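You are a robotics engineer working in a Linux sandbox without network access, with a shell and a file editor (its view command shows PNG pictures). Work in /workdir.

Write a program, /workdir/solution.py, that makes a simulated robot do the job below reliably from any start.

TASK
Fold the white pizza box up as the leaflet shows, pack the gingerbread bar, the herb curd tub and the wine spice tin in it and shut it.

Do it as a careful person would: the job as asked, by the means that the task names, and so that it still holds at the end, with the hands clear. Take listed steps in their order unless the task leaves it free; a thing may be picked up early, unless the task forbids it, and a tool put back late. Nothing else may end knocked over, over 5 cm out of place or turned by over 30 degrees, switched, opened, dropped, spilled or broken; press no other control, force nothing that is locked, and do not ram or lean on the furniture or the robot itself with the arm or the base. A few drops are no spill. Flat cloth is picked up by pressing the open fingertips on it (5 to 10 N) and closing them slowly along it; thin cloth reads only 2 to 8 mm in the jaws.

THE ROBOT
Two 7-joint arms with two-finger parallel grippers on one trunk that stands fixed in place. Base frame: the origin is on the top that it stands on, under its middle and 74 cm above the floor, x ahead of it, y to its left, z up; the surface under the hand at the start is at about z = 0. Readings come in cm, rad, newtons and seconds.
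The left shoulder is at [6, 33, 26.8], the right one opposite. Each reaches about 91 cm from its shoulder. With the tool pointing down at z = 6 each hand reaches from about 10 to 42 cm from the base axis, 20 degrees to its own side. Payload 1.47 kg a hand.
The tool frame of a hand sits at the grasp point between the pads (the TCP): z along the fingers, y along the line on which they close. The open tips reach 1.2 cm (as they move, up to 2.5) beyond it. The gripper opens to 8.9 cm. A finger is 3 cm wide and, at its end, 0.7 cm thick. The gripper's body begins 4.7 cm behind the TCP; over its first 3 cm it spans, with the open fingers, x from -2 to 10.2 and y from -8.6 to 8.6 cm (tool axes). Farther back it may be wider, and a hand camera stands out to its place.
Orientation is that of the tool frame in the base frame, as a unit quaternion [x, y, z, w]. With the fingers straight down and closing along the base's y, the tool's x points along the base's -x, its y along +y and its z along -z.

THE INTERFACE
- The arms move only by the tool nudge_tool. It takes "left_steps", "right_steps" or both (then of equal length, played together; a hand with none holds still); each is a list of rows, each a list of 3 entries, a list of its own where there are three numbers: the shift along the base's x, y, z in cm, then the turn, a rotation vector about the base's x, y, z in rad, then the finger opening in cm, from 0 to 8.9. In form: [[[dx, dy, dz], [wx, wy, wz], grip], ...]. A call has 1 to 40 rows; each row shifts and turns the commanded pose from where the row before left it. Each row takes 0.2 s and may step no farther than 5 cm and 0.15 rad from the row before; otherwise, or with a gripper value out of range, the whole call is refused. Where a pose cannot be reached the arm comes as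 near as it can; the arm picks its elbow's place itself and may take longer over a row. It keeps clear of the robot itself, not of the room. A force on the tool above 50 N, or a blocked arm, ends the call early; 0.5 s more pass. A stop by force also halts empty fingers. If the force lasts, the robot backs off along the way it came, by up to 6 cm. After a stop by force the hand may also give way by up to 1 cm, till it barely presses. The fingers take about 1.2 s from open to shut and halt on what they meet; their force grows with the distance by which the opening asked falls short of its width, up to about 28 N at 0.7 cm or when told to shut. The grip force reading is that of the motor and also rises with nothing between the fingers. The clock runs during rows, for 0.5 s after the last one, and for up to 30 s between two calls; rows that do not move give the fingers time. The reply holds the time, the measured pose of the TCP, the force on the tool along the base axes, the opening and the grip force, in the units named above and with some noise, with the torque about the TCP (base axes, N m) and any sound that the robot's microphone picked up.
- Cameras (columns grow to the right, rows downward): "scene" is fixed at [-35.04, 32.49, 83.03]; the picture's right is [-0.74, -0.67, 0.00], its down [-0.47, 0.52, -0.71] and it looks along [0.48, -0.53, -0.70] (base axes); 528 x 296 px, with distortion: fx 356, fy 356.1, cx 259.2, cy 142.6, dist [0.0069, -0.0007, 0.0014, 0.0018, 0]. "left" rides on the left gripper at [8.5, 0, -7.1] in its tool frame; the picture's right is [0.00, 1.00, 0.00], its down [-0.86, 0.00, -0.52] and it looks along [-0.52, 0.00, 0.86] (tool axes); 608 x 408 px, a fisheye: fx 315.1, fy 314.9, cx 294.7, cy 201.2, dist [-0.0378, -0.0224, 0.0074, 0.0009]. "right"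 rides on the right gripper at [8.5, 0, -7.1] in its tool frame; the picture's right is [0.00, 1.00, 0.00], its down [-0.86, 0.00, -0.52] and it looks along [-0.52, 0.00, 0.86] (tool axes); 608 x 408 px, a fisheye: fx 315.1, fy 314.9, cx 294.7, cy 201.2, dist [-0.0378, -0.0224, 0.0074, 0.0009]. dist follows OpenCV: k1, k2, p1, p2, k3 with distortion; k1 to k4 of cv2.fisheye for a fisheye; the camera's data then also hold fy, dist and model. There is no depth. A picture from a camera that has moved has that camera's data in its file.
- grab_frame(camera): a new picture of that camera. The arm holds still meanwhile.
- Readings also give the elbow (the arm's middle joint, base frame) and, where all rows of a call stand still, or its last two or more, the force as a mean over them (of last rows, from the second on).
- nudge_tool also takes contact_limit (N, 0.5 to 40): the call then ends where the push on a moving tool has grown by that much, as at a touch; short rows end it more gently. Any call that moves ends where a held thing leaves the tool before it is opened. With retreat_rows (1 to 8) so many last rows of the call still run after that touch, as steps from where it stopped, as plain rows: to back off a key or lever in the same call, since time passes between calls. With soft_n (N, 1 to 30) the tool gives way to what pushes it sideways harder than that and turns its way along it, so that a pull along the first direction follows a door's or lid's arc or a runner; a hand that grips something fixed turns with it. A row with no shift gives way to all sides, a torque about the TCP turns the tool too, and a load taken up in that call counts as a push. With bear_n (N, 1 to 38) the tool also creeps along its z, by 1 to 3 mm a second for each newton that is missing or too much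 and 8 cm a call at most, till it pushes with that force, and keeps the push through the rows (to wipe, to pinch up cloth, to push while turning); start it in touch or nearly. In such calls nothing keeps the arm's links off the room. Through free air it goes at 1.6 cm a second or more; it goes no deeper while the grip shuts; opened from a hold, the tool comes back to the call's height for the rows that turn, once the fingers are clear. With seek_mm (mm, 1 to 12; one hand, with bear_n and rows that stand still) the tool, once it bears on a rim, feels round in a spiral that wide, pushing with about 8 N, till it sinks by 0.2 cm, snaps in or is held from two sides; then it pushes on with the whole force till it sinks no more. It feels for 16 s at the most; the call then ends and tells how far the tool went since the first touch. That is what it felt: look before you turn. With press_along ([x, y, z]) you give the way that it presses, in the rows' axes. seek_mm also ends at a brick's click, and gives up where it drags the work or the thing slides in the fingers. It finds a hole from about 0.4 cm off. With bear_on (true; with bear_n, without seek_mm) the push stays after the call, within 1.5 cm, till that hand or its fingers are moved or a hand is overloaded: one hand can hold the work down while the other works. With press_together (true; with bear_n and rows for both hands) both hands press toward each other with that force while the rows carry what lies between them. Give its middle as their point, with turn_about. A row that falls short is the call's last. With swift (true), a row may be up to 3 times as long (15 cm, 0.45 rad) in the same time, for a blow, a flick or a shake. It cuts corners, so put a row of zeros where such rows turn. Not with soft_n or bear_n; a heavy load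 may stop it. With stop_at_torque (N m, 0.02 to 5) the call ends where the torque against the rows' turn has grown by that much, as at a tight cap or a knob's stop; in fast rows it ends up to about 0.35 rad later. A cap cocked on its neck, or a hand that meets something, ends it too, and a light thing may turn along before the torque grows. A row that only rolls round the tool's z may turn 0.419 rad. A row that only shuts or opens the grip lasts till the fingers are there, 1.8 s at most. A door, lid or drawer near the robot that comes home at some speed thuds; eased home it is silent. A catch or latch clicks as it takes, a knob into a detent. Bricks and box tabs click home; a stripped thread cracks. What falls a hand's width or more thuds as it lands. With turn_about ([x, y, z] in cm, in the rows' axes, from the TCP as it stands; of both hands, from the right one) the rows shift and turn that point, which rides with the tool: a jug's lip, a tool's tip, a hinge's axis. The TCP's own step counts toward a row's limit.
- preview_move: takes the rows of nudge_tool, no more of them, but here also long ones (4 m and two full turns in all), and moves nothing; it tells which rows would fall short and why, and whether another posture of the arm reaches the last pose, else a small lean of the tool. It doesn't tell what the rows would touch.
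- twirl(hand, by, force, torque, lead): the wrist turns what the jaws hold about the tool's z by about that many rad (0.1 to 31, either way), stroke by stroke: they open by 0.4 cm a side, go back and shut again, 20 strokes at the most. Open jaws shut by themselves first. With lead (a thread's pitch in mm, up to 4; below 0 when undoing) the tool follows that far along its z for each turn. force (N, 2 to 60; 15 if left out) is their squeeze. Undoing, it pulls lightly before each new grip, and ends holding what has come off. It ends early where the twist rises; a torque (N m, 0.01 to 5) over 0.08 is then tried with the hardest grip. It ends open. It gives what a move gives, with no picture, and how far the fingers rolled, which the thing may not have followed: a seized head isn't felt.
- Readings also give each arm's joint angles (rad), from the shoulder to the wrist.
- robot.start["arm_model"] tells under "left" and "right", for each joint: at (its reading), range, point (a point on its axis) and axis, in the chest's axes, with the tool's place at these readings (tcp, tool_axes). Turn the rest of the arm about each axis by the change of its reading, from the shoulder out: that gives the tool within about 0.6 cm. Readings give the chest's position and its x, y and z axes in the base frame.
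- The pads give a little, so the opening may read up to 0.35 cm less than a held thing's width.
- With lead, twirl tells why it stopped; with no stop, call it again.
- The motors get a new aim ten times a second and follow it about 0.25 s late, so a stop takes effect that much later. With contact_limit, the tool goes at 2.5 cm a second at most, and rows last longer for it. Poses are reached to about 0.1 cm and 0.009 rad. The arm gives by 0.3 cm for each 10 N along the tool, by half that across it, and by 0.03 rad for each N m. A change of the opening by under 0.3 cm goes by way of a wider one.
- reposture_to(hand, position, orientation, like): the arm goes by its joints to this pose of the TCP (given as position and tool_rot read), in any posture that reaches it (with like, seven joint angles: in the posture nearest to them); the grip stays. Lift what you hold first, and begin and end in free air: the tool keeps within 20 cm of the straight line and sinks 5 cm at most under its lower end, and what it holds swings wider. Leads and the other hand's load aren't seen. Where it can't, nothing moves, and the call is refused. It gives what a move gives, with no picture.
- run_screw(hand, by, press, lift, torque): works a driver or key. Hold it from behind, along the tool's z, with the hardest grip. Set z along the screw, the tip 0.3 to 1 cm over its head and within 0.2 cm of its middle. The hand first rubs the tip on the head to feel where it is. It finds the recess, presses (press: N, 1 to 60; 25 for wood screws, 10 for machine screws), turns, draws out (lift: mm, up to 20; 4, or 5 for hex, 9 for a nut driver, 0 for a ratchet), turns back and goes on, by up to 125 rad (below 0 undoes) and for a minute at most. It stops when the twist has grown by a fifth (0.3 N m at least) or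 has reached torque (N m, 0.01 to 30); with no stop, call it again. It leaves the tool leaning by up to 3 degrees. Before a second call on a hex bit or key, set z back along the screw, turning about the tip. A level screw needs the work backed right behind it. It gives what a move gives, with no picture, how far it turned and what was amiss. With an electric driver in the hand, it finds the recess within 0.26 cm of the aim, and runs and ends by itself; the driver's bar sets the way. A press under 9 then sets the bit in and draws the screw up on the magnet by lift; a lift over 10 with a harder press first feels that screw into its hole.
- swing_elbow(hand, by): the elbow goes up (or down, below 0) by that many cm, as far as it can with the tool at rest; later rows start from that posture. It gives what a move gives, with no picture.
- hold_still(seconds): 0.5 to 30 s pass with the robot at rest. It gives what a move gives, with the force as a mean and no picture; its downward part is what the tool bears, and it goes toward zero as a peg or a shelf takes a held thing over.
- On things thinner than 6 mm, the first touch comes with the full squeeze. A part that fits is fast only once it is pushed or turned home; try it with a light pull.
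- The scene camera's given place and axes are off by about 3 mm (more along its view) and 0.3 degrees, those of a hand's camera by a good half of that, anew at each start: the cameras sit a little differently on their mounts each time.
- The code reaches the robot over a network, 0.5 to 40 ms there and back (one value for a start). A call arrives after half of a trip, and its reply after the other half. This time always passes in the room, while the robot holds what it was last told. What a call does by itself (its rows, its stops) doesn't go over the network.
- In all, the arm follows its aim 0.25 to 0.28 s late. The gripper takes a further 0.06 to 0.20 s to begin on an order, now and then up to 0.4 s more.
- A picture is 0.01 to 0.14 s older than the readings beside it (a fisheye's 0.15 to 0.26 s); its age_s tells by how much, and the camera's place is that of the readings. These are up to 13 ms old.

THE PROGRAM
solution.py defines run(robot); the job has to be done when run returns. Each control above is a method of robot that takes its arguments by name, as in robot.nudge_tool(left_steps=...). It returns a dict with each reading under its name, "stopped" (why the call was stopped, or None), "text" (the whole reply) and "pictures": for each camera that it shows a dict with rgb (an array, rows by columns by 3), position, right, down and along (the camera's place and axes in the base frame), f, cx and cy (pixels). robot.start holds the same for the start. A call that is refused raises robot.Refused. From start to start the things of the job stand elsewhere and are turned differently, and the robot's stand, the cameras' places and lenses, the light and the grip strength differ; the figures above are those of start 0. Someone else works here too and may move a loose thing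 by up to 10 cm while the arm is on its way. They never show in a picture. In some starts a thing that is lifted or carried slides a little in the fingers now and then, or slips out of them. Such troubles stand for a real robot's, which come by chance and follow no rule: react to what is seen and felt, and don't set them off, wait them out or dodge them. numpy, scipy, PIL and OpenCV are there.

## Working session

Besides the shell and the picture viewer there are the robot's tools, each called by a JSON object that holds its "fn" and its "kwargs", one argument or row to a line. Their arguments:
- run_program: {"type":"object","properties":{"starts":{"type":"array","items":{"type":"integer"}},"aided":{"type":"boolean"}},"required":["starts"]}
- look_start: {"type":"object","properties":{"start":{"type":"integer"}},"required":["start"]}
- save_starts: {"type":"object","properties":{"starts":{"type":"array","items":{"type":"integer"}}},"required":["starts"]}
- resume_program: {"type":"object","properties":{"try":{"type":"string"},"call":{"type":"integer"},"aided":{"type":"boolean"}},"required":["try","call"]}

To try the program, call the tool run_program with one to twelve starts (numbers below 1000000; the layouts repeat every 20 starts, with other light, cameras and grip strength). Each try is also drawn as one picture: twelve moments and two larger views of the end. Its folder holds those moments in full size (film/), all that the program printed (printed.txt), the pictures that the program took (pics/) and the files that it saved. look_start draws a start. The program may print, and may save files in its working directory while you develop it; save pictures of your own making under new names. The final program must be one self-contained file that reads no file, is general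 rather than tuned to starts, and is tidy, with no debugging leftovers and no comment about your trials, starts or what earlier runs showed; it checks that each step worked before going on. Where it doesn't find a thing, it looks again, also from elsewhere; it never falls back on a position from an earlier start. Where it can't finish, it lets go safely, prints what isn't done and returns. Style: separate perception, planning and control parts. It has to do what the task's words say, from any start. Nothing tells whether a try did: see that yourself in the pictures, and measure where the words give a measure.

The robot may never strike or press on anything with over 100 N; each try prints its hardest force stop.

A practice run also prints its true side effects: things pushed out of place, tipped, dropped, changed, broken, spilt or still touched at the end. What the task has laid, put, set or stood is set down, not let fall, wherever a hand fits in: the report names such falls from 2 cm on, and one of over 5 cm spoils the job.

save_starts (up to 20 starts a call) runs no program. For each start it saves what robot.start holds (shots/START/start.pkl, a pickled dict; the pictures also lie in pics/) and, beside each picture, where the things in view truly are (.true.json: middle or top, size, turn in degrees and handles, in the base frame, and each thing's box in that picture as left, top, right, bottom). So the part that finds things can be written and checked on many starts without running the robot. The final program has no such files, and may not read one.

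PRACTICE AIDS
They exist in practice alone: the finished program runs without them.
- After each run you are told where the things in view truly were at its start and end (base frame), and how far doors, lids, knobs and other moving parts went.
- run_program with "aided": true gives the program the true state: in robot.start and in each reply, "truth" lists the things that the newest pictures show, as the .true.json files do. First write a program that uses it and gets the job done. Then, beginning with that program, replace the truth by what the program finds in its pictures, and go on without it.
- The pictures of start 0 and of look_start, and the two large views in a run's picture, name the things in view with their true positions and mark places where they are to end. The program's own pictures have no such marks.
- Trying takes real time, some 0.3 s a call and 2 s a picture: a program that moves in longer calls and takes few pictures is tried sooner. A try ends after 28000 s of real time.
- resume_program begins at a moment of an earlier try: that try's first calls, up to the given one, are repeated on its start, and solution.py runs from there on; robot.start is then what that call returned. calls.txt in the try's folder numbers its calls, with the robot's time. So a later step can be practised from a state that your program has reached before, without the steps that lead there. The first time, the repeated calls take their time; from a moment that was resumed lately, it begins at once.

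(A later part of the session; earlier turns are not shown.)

View /workdir/runs/078_start217/film.png

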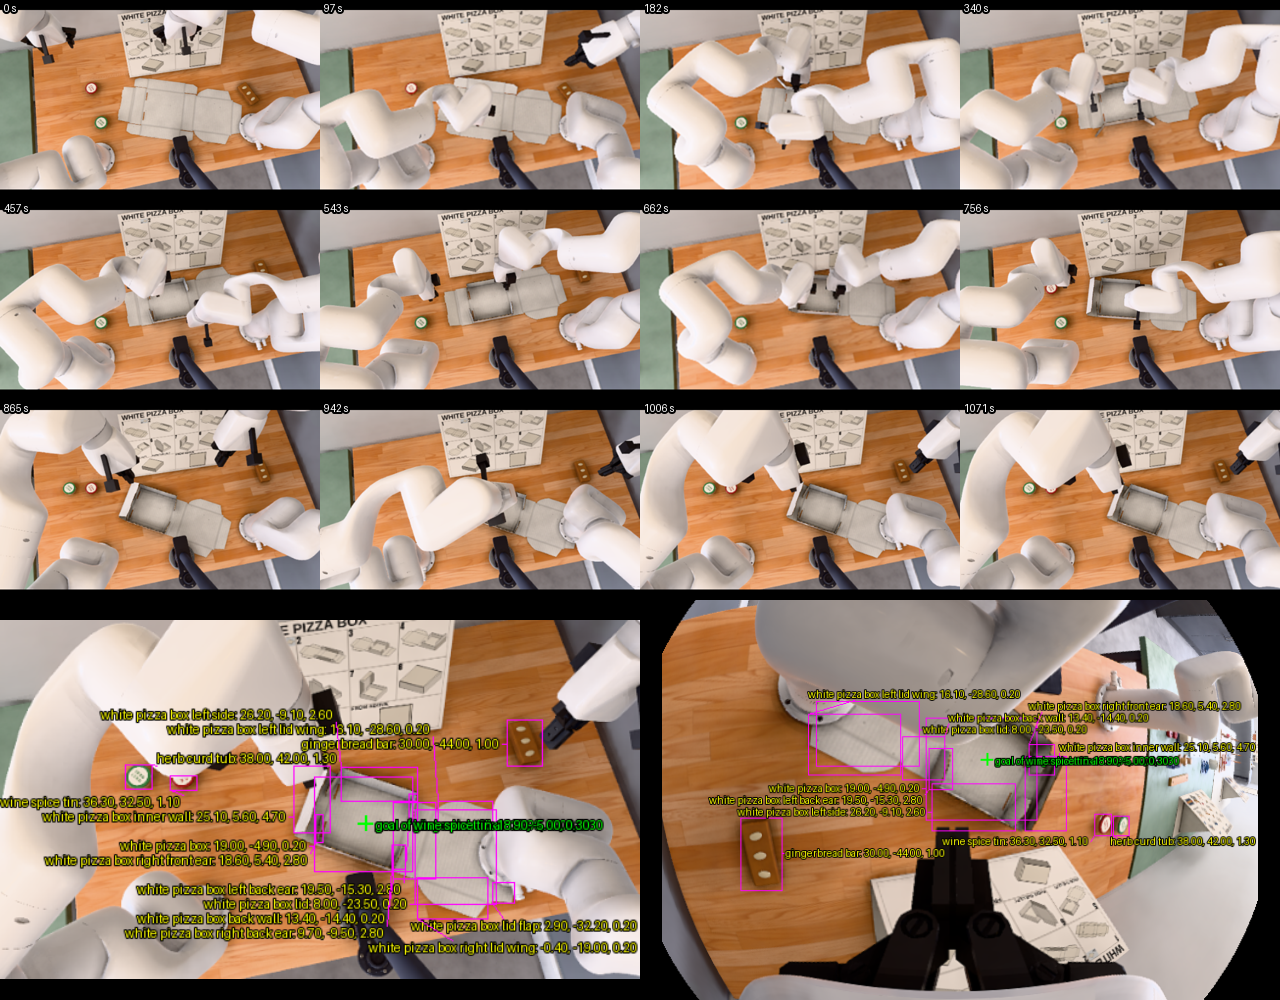

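```bash
cd /workdir; for r in 078_start217 078_start203; do echo $r; ls runs/$r/pics | grep png | sed 's/.png//; s/_left/l/; s/_right/r/; s/_scene/s/' | sort -n | tr '\n' ' '; echo; awk '$1>330{printf "%s:%s%s ", $1, int($2), substr($4,1,1)}' runs/$r/calls.txt; echo; done; cat dev/pic.py; sed -n 1,173p src/70_job.py
```

```text
078_start217
000l 000r 000s 006l 007r 008s 013l 014r 015s 021l 022r 023s 044l 045r 046s 052l 053r 054s 076l 077r 078s 084l 085r 086s 111l 112r 113s 118l 119r 120s 122r 132r 137l 138r 139s 143l 144r 145s 156l 157r 158s 163l 164r 165s 186l 187r 188s 192l 193r 194s 206l 207r 208s 213l 214r 215s 225l 226r 227s 231l 232r 233s 246l 247r 248s 252l 253r 254s 266l 267r 268s 272l 273r 274s 286l 287r 288s 293l 294r 295s 316l 317r 318s 322l 323r 324s 346l 347r 348s 352l 353r 354s 364l 365r 366s 370l 371r 372s 396l 397r 398s 402l 403r 404s 415l 416r 417s 421l 422r 423s 433l 434r 435s 439l 440r 441s 456l 457r 458s 463l 464r 465s 475l 476r 477s 481l 482r 483s 485l 494l 498l 499r 500s 504l 505r 506s 521l 522r 523s 527l 528r 529s 539l 540r 541s 545l 546r 547s 571l 572r 573s 577l 578r 579s 602l 603r 604s 
331:618n 332:619n 333:620h 334:620g 335:620g 336:620g 337:623r 338:626r 339:627h 340:627g 341:627g 342:627g 343:631n 344:634n 345:636n 346:637n 347:639n 348:642n 349:648n 350:651n 351:656n 352:658n 353:660n 354:661n 355:663n 356:664n 357:665n 358:669n 359:671n 360:672n 361:674n 362:676r 363:680r 364:681h 365:681g 366:681g 367:681g 368:687r 369:691r 370:692h 371:692g 372:692g 373:692g 374:696n 375:698n 376:700n 377:702n 378:705n 379:708n 380:710n 381:712r 382:715r 383:716h 384:716g 385:716g 386:716g 387:725r 388:726n 389:727h 390:727g 391:727g 392:727g 393:731n 394:732n 395:736n 396:737n 397:738n 398:740r 399:741n 400:743r 401:744h 402:744g 403:744g 404:744g 405:749r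 406:754r 407:755h 408:755g 409:755g 410:755g 411:759n 412:762n 413:764n 414:766n 415:767n 416:770n 417:776n 418:779n 419:781n 420:783n 421:785n 422:787r 423:790r 424:791h 425:791g 426:791g 427:791g 428:800r 429:803r 430:805n 431:806h 432:806g 433:806g 434:806g 435:809n 436:811n 437:814n 438:815n 439:816n 440:819r 441:822r 442:824n 443:825h 444:825g 445:825g 446:825g 447:833r 448:835n 449:836h 450:836g 451:836g 452:836g 453:838h 454:838g 455:839n 456:842n 457:844n 458:850n 459:854n 460:855n 461:857n 462:858h 463:858g 464:862r 465:863n 466:864h 467:864g 468:864g 469:864g 470:871r 471:874r 472:875h 473:875g 474:875g 475:875g 476:879n 477:882n 478:884n 479:885n 480:887n 481:890n 482:896n 483:899n 484:901n 485:903n 486:905n 487:907r 488:910r 489:911h 490:911g 491:911g 492:911g 493:921r 494:923n 495:924h 496:924g 497:924g 498:924g 499:927n 500:929n 501:932n 502:933n 503:935n 504:937r 505:939r 506:940n 507:941h 508:941g 509:941g 510:941g 511:945r 512:951r 513:952h 514:952g 515:952g 516:952g 517:956n 518:959n 519:961n 520:963n 521:964n 522:967n 523:973n 524:976n 525:981n 526:983n 527:985n 528:986n 529:988n 530:989n 531:990n 532:994n 533:996n 534:997n 535:999n 536:1001r 537:1004r 538:1005h 539:1005g 540:1005g 541:1005g 542:1013r 543:1016r 544:1017h 545:1018g 546:1018g 547:1018g 548:1022n 549:1025n 550:1027n 551:1028n 552:1029n 553:1033n 554:1039n 555:1042n 556:1047n 557:1049n 558:1050n 559:1052n 560:1053n 561:1054n 562:1056n 563:1060n 564:1062n 565:1063n 566:1065n 567:1067r 568:1070r 569:1071h 570:1071g 571:1071g 572:1071g 
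078_start203
000l 000r 000s 006l 007r 008s 013l 014r 015s 023l 024r 025s 048l 049r 050s 056l 057r 058s 081l 082r 083s 088l 089r 090s 101l 102r 103s 108l 109r 110s 134l 135r 136s 141l 142r 143s 166l 167r 168s 172l 173r 174s 186l 187r 188s 192l 193r 194s 204l 205r 206s 210l 211r 212s 225l 226r 227s 231l 232r 233s 246l 247r 248s 252l 253r 254s 266l 267r 268s 273l 274r 275s 296l 297r 298s 302l 303r 304s 325l 326r 327s 331l 332r 333s 344l 345r 346s 350l 351r 352s 362l 363r 364s 368l 369r 370s 392l 393r 394s 398l 399r 400s 423l 424r 425s 429l 430r 431s 455l 456r 457s 461l 462r 463s 477l 478r 479s 484l 485r 486s 493l 494r 495s 
331:627r 332:628h 333:628g 334:628g 335:628g 336:631r 337:634r 338:635h 339:635g 340:635g 341:635g 342:639n 343:642n 344:643n 345:647n 346:652n 347:656n 348:661n 349:662n 350:664n 351:666n 352:667n 353:668n 354:670n 355:673n 356:675n 357:676n 358:678n 359:680r 360:683r 361:684h 362:684g 363:684g 364:684g 365:692r 366:695r 367:696h 368:696g 369:696g 370:696g 371:700n 372:702n 373:704n 374:706n 375:710n 376:716n 377:719n 378:724n 379:726n 380:727n 381:729n 382:730n 383:732n 384:733n 385:737n 386:739n 387:740n 388:742n 389:743r 390:746r 391:747h 392:748g 393:748g 394:748g 395:754r 396:757r 397:758h 398:758g 399:758g 400:758g 401:762n 402:765n 403:767n 404:768n 405:770n 406:773n 407:779n 408:782n 409:787n 410:789n 411:791n 412:792n 413:794n 414:795n 415:796n 416:800n 417:802n 418:803n 419:805n 420:807r 421:810r 422:811h 423:811g 424:811g 425:811g 426:819r 427:822r 428:823h 429:823g 430:823g 431:823g 432:827n 433:830n 434:832n 435:833n 436:837n 437:842n 438:846n 439:849n 440:851n 441:853n 442:855r 443:858r 444:859h 445:859g 446:859g 447:859g 448:868r 449:873r 450:874n 451:875h 452:875g 453:875g 454:875g 455:879n 456:880n 457:882n 458:884r 459:888r 460:889h 461:889g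 462:889g 463:889g 
"""pic.py RUN scale cols CALL[l|r|s]... : pictures of the last snap before each call, cropped about the picture's middle"""
import sys,glob,cv2,numpy as np
run=glob.glob('/workdir/runs/%s*'%sys.argv[1])[0]; sc=float(sys.argv[2]); cols=int(sys.argv[3])
calls=[int(l.split()[0]) for l in open(run+'/calls.txt') if 'grab_frame' in l]
fs=[f for f in sorted(glob.glob(run+'/pics/*.png'),key=lambda f:int(f.split('/')[-1].split('_')[0])) if '/000_' not in f]
calls=calls[-len(fs):]
ims=[]
for a in sys.argv[4:]:
    n=int(a.rstrip('lrsF')); cams=[c for c in a if c in 'lrs'] or ['l','r']
    for c in cams:
        k,f=[(k,f) for k,f in zip(calls,fs) if k<=n and f.split('_')[-1][0]==c][-1]
        im=cv2.imread(f)
        im=cv2.resize(im,(608,408)) if c=='s' else im
        if 'F' not in a: im=im[20:320,130:480]
        im=cv2.resize(im,None,fx=sc,fy=sc,interpolation=cv2.INTER_CUBIC); cv2.putText(im,'%d%s'%(k,c),(4,16),0,.5,(0,255,255),1); ims.append(im)
while len(ims)%cols: ims.append(np.zeros_like(ims[0]))
cv2.imwrite('/workdir/tmp/a.png',np.vstack([np.hstack(ims[i:i+cols]) for i in range(0,len(ims),cols)]))


# ======================================================================================
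# The job
# ======================================================================================

class Lookout:
    """Takes pictures and keeps the world up to date with them."""

    def __init__(self, hands, pilot, world):
        self.hands, self.pilot, self.world = hands, pilot, world

    def views(self, pictures):
        parts = [self.pilot.balls(hand) for hand in HANDS] + [self.world.room.stand_balls()]
        centres, radii = (np.concatenate(part) for part in zip(*parts))
        return [View(picture, (centres, radii + 0.4)) for picture in pictures]

    def snap(self, cameras):
        self.hands.rest()
        return self.views([self.hands.picture(camera) for camera in cameras])

    def view_from_above(self, points):
        with suppress(Trouble):
            self.pilot.overlook(points)
        return self.snap([*HANDS, "scene"])

    def survey(self):
        """Finds the table, the leaflet, the flat blank and the goods."""
        world, room = self.world, self.world.room
        first = self.views(self.hands.robot.start["pictures"].values())
        room.table = find_table(first)
        self.pilot.raise_hands()
        views = []
        for offset in (0 * X, 6 * X + 10 * Y, 6 * X - 10 * Y):
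            views += self.view_from_above(Pilot.AHEAD + offset)
            room.table = find_table(first + views)
            room.leaflet = find_leaflet(views, room)
            if room.leaflet is not None:
                break
        else:
            raise Trouble("the leaflet is not to be seen")
        self.spot_goods(views)
        flat = Box(np.zeros(3), dict.fromkeys(PANELS, 0.0))
        world.box = find_box(views, room, flat, world.clutter())
        self.inspect()

    def inspect(self, outcomes=({},), doubts=()):
        """Measures the box from above; it may have any of the folds in outcomes."""
        world, room = self.world, self.world.room
        guesses = [world.box.folded(outcome) for outcome in outcomes]
        for offset in (0 * X, 6 * X + 6 * Y, -6 * Y):
            views = self.view_from_above(guesses[0].corners + offset)
            self.spot_goods(views)
            measure = partial(measure_box, views, room, doubts=dict(doubts), masked=world.clutter())
            box = measure(guesses) or measure([find_box(views, room, guess, world.clutter()) for guess in guesses])
            if box:
                world.box = box.settled()
                return
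        raise Trouble("the box does not look as it should")

    def confirm_box(self):
        """Makes sure, with the hands over it, that the box has stayed where it was."""
        world = self.world
        fit = BoxFit(self.snap([*HANDS, "scene"]), world.room, [world.box], world.clutter())
        offset = fit.best([world.box], {}).place - world.box.place
        if length(offset[:2]) > 1.0 or abs(wrap(offset[2])) > 3:
            raise Trouble("the box has been moved")

    def confirm_good(self, hand, good):
        """Measures a good from the hand over it, and makes sure that it has stayed where it was."""
        last = self.world.loose[good]
        place = find_good(self.snap([hand]), self.world.room, good, last, 4)
        if place is None or length((place - last)[:2]) > 2 or abs(wrap(2 * (place - last)[2])) > 30:
            del self.world.loose[good]
            raise Trouble(f"the {good.name} has been moved")
        self.world.loose[good] = np.r_[place[:2], last[2] + wrap(2 * (place - last)[2]) / 2]

    def confirm_release(self, hand, good, goal, floor):
        """Measures a good from the hand that has just set it down."""
        place = find_good(self.snap([hand]), self.world.room, good, goal, 4, floor)
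        if place is not None:
            self.world.loose[good] = place

    def spot_goods(self, views):
        for good in self.world.unpacked():
            last = self.world.loose.get(good)
            place = find_good(views, self.world.room, good, last, np.inf if last is None else 13)
            if place is not None and (last is None or length((place - last)[:2]) > 1):
                self.world.loose[good] = place

    def spot_tipped_bar(self, views, *near):
        return find_tipped_bar(views, self.world.room, self.world.clutter() + self.world.box.solids(), *near)


class Job:
    """Does the leaflet's tasks in their order, and packs the goods before the lid is shut."""

    TRIES = 8
    SEARCH_SPOTS = ((24, 0), (26, 28), (26, -28), (12, 12), (12, -40), (40, 0), (40, 40), (40, -45))

    def __init__(self, robot):
        self.hands = Hands(robot)
        arms = {hand: self.hands.arm(hand) for hand in HANDS}
        self.world = World(Room([arm.shoulder for arm in arms.values()]))
        clearance = Clearance(self.world, arms)
        self.stager, self.router = Stager(clearance), Router(clearance)
        self.pilot, self.work = Pilot(self.hands, self.router), Work(self.hands, self.world)
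        self.lookout = Lookout(self.hands, self.pilot, self.world)
        self.tasks = FOLDING + CLOSING

    def undone(self):
        return ([task.name for task in self.tasks if task in FOLDING]
                + [f"packing the {good.name}" for good in self.world.unpacked()]
                + [task.name for task in self.tasks if task in CLOSING])

    def run(self):
        self.lookout.survey()
        self.search()
        while self.tasks:
            if self.tasks[0] in CLOSING and self.world.unpacked():
                self.pack(self.world.unpacked()[0])
            else:
                self.achieve(self.tasks[0])
                self.tasks.pop(0)

    def achieve(self, task):
        for _ in range(self.TRIES):
            step = task.next_step(self.world.box)
            later = foreseen(self.world.box.folded(step.outcomes[0]), self.tasks)
            felt_right = self.attempt(step, later)
            if felt_right and task.done(self.world.box):
                return
        raise Trouble(f"{task.name} does not succeed")

    def attempt(self, step, later):
        """Does a step and looks at the result; tells whether it felt right."""
        outcomes, doubts, felt_right = [{}], {}, False
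        with self.recovering(step):
            cast = self.stage(step, later).cast
            self.hover(cast)
            outcomes, doubts = step.outcomes, step.doubts
            felt_right = getattr(self.work, step.action)(*cast)
        self.look(outcomes, doubts)
        return felt_right

    @contextmanager
    def recovering(self, step):
        try:
            yield
        except Trouble as trouble:
            print(f"Could not {step.name}, as {trouble}.")
            self.stager.failed(step, {hand: self.hands.pose(hand) for hand in HANDS})
            self.pilot.let_go()

    def look(self, *expected):
        self.lookout.inspect(*expected)
        self.search()

    def search(self):
        """Looks all over the table for the goods whose places are not known."""
        lookout, spots = self.lookout, iter(2 * self.SEARCH_SPOTS)
        while missing := self.world.missing():
            if (spot := next(spots, None)) is None:
                raise Trouble(f"the {missing[0].name} is not to be found")
            try:
                views = lookout.view_from_above(area_round(*spot))
                lookout.spot_goods(views)
                if BAR in self.world.missing() and (place := lookout.spot_tipped_bar(views)) is not None:
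                    self.lay_bar_flat(place)
            except Trouble as trouble:
                print(f"Could not go on with the search there, as {trouble}.")
                self.pilot.let_go()
```

```bash
cd /workdir; python3 dev/pic.py 078_start203 1.0 4 335l 335r 341l 341r 364l 364r 370l 370r 394l 394r 425l 425r 447l 447r 463l 463r; grep -n "FrontRoll\|def next_step\|class .*Task\|class Step" src/50_planner.py
```

```text
(no output)
```

View /workdir/tmp/a.png

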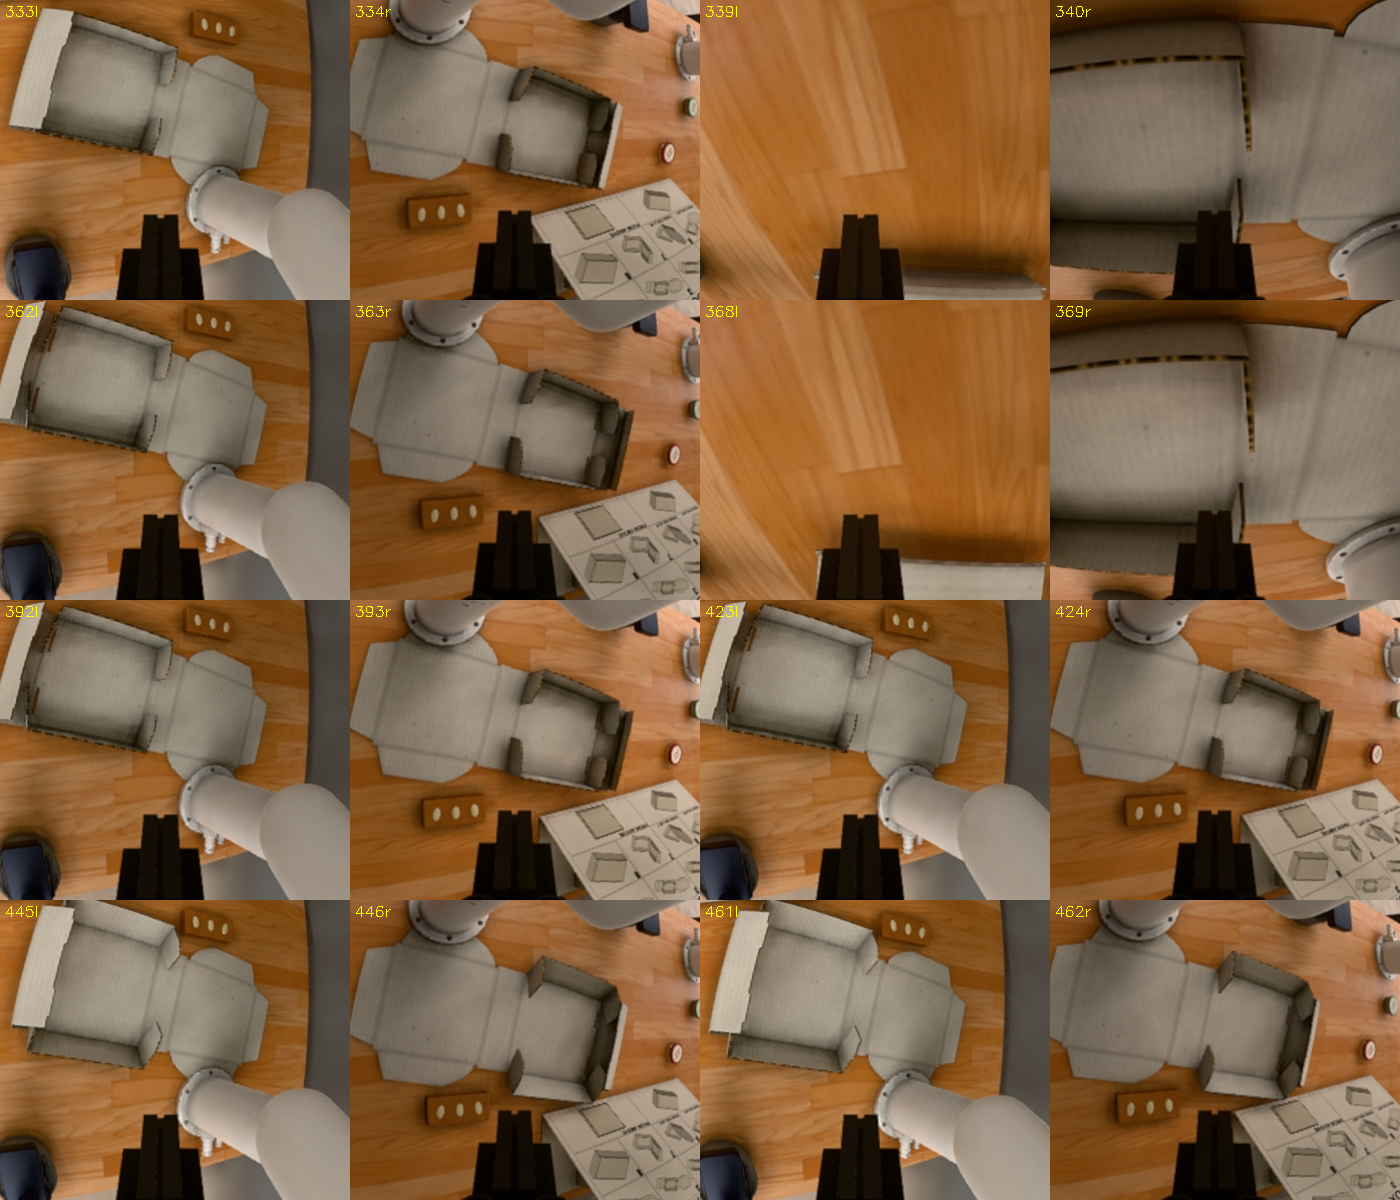

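```bash
cd /workdir; awk '$1>225&&$1<336{printf "%s:%s%s ", $1, int($2), substr($4,1,1)}' runs/078_start203/calls.txt; echo;echo; awk '$1>270&&$1<345{printf "%s:%s%s ", $1, int($2), substr($4,1,1)}' runs/078_start217/calls.txt; echo; python3 dev/pic.py 078_start203 1.0 4 255l 255r 275l 275r 281l 281r 305l 305r 311l 311r 335l 335r; grep -n "FrontRoll" src/*.py; grep -n "roll_front" -B22 -A22 src/40_motions.py | head -120
```

```text
226:428g 227:428g 228:428g 229:433n 230:435n 231:436n 232:439n 233:444n 234:447n 235:449n 236:451r 237:453r 238:454h 239:454g 240:454g 241:454g 242:462r 243:464n 244:469r 245:470h 246:470g 247:470g 248:471g 249:475n 250:477n 251:479n 252:482n 253:484n 254:486n 255:487n 256:488n 257:489n 258:490n 259:492n 260:493n 261:495n 262:496n 263:498n 264:501r 265:503r 266:504n 267:505h 268:505g 269:505g 270:505g 271:510r 272:514r 273:515h 274:515g 275:515g 276:515g 277:519n 278:522n 279:524n 280:526n 281:529n 282:537n 283:539n 284:544n 285:546n 286:547n 287:549n 288:550n 289:554n 290:556n 291:557n 292:559n 293:561r 294:564r 295:565h 296:565g 297:565g 298:565g 299:572r 300:575r 301:576h 302:576g 303:576g 304:576g 305:580n 306:583n 307:585n 308:586n 309:590n 310:592n 311:594n 312:596r 313:599r 314:600h 315:600g 316:600g 317:600g 318:609r 319:611n 320:612h 321:612g 322:612g 323:612g 324:615n 325:617n 326:620n 327:621n 328:622n 329:625r 330:626n 331:627r 332:628h 333:628g 334:628g 335:628g 

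271:505n 272:509n 273:511n 274:513n 275:514n 276:516n 277:517n 278:518n 279:519n 280:521n 281:522n 282:524n 283:529r 284:530r 285:532n 286:533h 287:533g 288:533g 289:533g 290:538r 291:541r 292:543h 293:543g 294:543g 295:543g 296:547n 297:549n 298:551n 299:553n 300:554n 301:558n 302:565n 303:568n 304:573n 305:575n 306:576n 307:578n 308:579n 309:583n 310:585n 311:586n 312:588n 313:590r 314:593r 315:594h 316:594g 317:594g 318:594g 319:602r 320:603n 321:604h 322:604g 323:604g 324:604g 325:608n 326:609n 327:612n 328:613n 329:615n 330:617r 331:618n 332:619n 333:620h 334:620g 335:620g 336:620g 337:623r 338:626r 339:627h 340:627g 341:627g 342:627g 343:631n 344:634n 
src/40_motions.py:136:class FrontRoll(Motion):
src/40_motions.py:200:        self.touches = FrontRoll.touches
src/40_motions.py:403:        [FrontRoll(sx, tilt, hooked) for tilt in (-8, 0, 8)],
383-    name = ear_of(sx, sy)
384-    workers = [EarFold(sx, sy, camera) for camera in (X, -X, Y, -Y)]
385-    helpers = holders([(0, -6.5 * sy), (0, -11 * sy), (-4 * sx, -5 * sy), (0, 10 + 12 * (sy > 0))])
386-    return Step(f"fold in the {name}", "fold_ear", either_way(workers, helpers), [{}],
387-                [{name: 82}, {name: 50}, {name: 10}, {}], {name: 12, side_of(sx): 4})
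388-
389-
390-def front_folds(*angles):
391-    return dict(zip(FRONT, angles))
392-
393-
394-def front_step(box):
395-    """The flat front wall is curled first, so that the fingers can get under it."""
396-    if box.height_of("inner wall") < 0.9:
397-        casts = [cast for sx in SIGNS for cast in either_way(
398-            [front_peel(4.4 * sx, s * X) for s in SIGNS], holders([(3.5 * sx, 0), (3.5 * sx, 5)]))]
399-        return Step("lift the front wall", "peel", casts, [front_folds(5, 40, 0)],
400-                    [front_folds(2, 8, 8), {}], front_folds(3, 8, 8))
401-    hooked = box.angles["wall top"] + box.angles["inner wall"] > 55
402-    casts = [cast for sx in SIGNS for cast in either_way(
403-        [FrontRoll(sx, tilt, hooked) for tilt in (-8, 0, 8)],
404-        holders([(0, 7.5), (-2 * sx, 7.5)], [0 * Z, 10 * Y, 15 * X, -15 * X]))]
405:    return Step("roll the front wall into its slots", "roll_front", casts,
406-                [front_folds(10, 0, 0), front_folds(50, 10, 10), front_folds(90, 20, 20)],
407-                [front_folds(90, 83, 96), front_folds(40, 50, 35), front_folds(20, 50, 30),
408-                 front_folds(30, 15, 15), {}],
409-                front_folds(8, 8, 8))
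410-
411-
412-def lid_folds(*angles):
413-    return dict(zip(LID_CHAIN, angles))
414-
415-
416-def flap_grips(capture, stances, skews, tilt=0):
417-    return [FlapGrip(s * skew, camera, capture, stances, tilt)
418-            for skew in skews for s in SIGNS for camera in (X, -X)]
419-
420-
421-def lid_holders(y=-3):
422-    return holders([(-3, y), (3, y)], [0 * Z, -10 * Y, 10 * X, -10 * X])
423-
424-
425-def lid_step(box):
426-    """While the lid lies flat, the tray is tipped so that the other hand can take the flap."""
427-    back, lid, flap = box.stance
```

View /workdir/tmp/a.png

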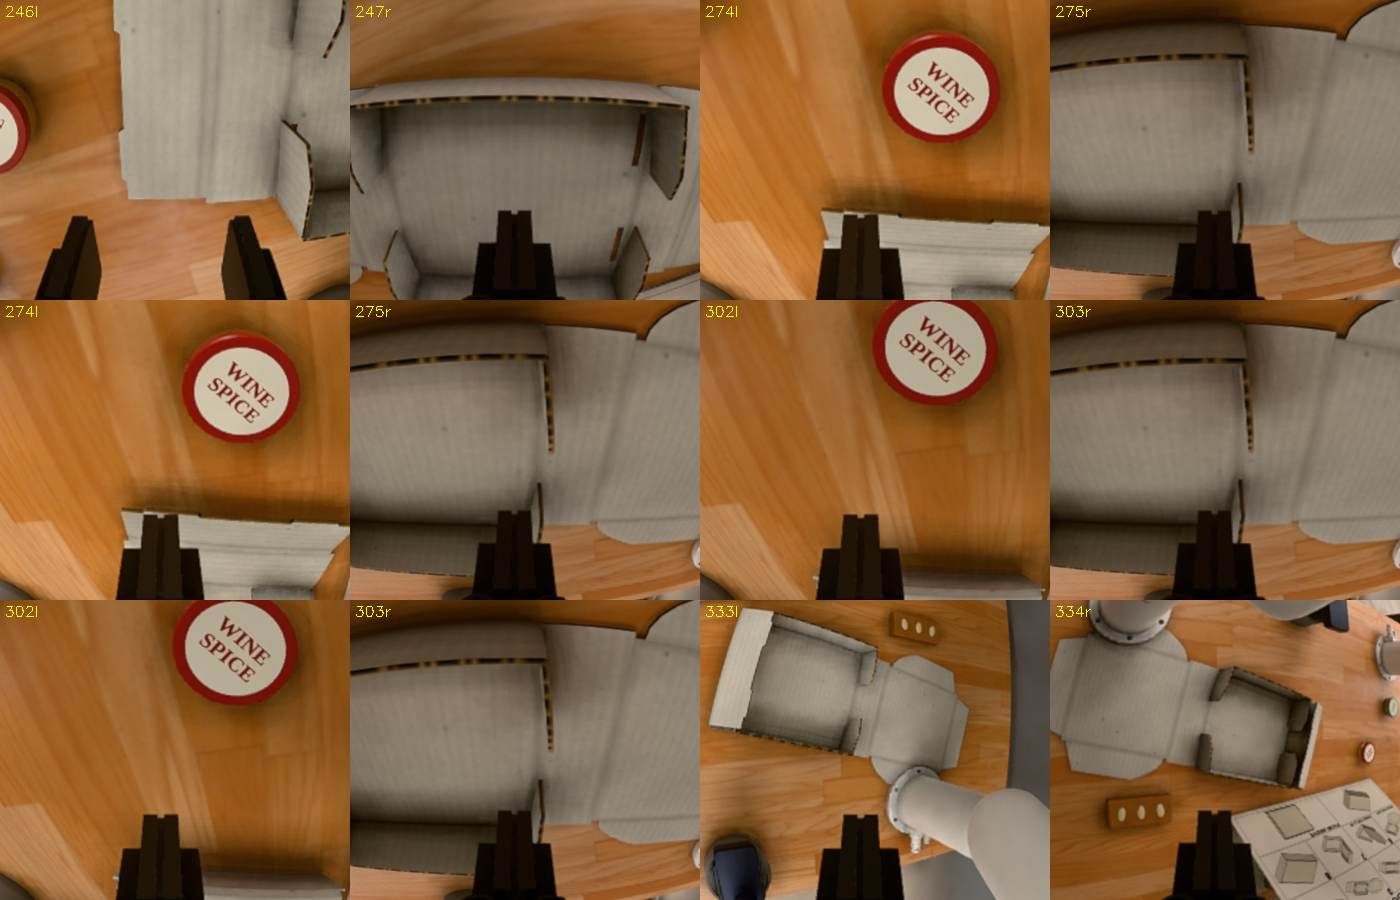

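```bash
cd /workdir; cat dev/build.py | head -60; python3 dev/build.py verbose "until=lift the lid"
```

```text
"""build.py [final] [until=NAME] [resume=RUNDIR:CALL] [verbose]"""
import sys,glob,pickle,base64
a=dict(x.split('=',1) if '=' in x else (x,1) for x in sys.argv[1:])
s=''.join(open(f).read() for f in sorted(glob.glob('/workdir/src/*.py')))
if 'final' not in a:
    R,n=None,0
    if 'resume' in a:
        d,n=a['resume'].split(':'); n=int(n); d=glob.glob('/workdir/runs/%s*'%d); assert len(d)==1,d
        S=pickle.load(open(d[0]+'/states.pkl','rb')); R=base64.b64encode(pickle.dumps(S[n])).decode(); print(d[0])
    s+='\nUNTIL=%r; RESUME=%r; N0=%d; VERBOSE=%r; COUNT_REFUSED=1; CHEAT=%r\n'%(a.get('until'),R,n,'verbose' in a,'cheat' in a)+open('/workdir/dev/debug.py').read()
    if 'extra' in a: s+=open(a['extra']).read()
compile(s,'solution.py','exec'); open('/workdir/solution.py','w').write(s); print(len(s.split('\n')),'lines')
2905 lines
```

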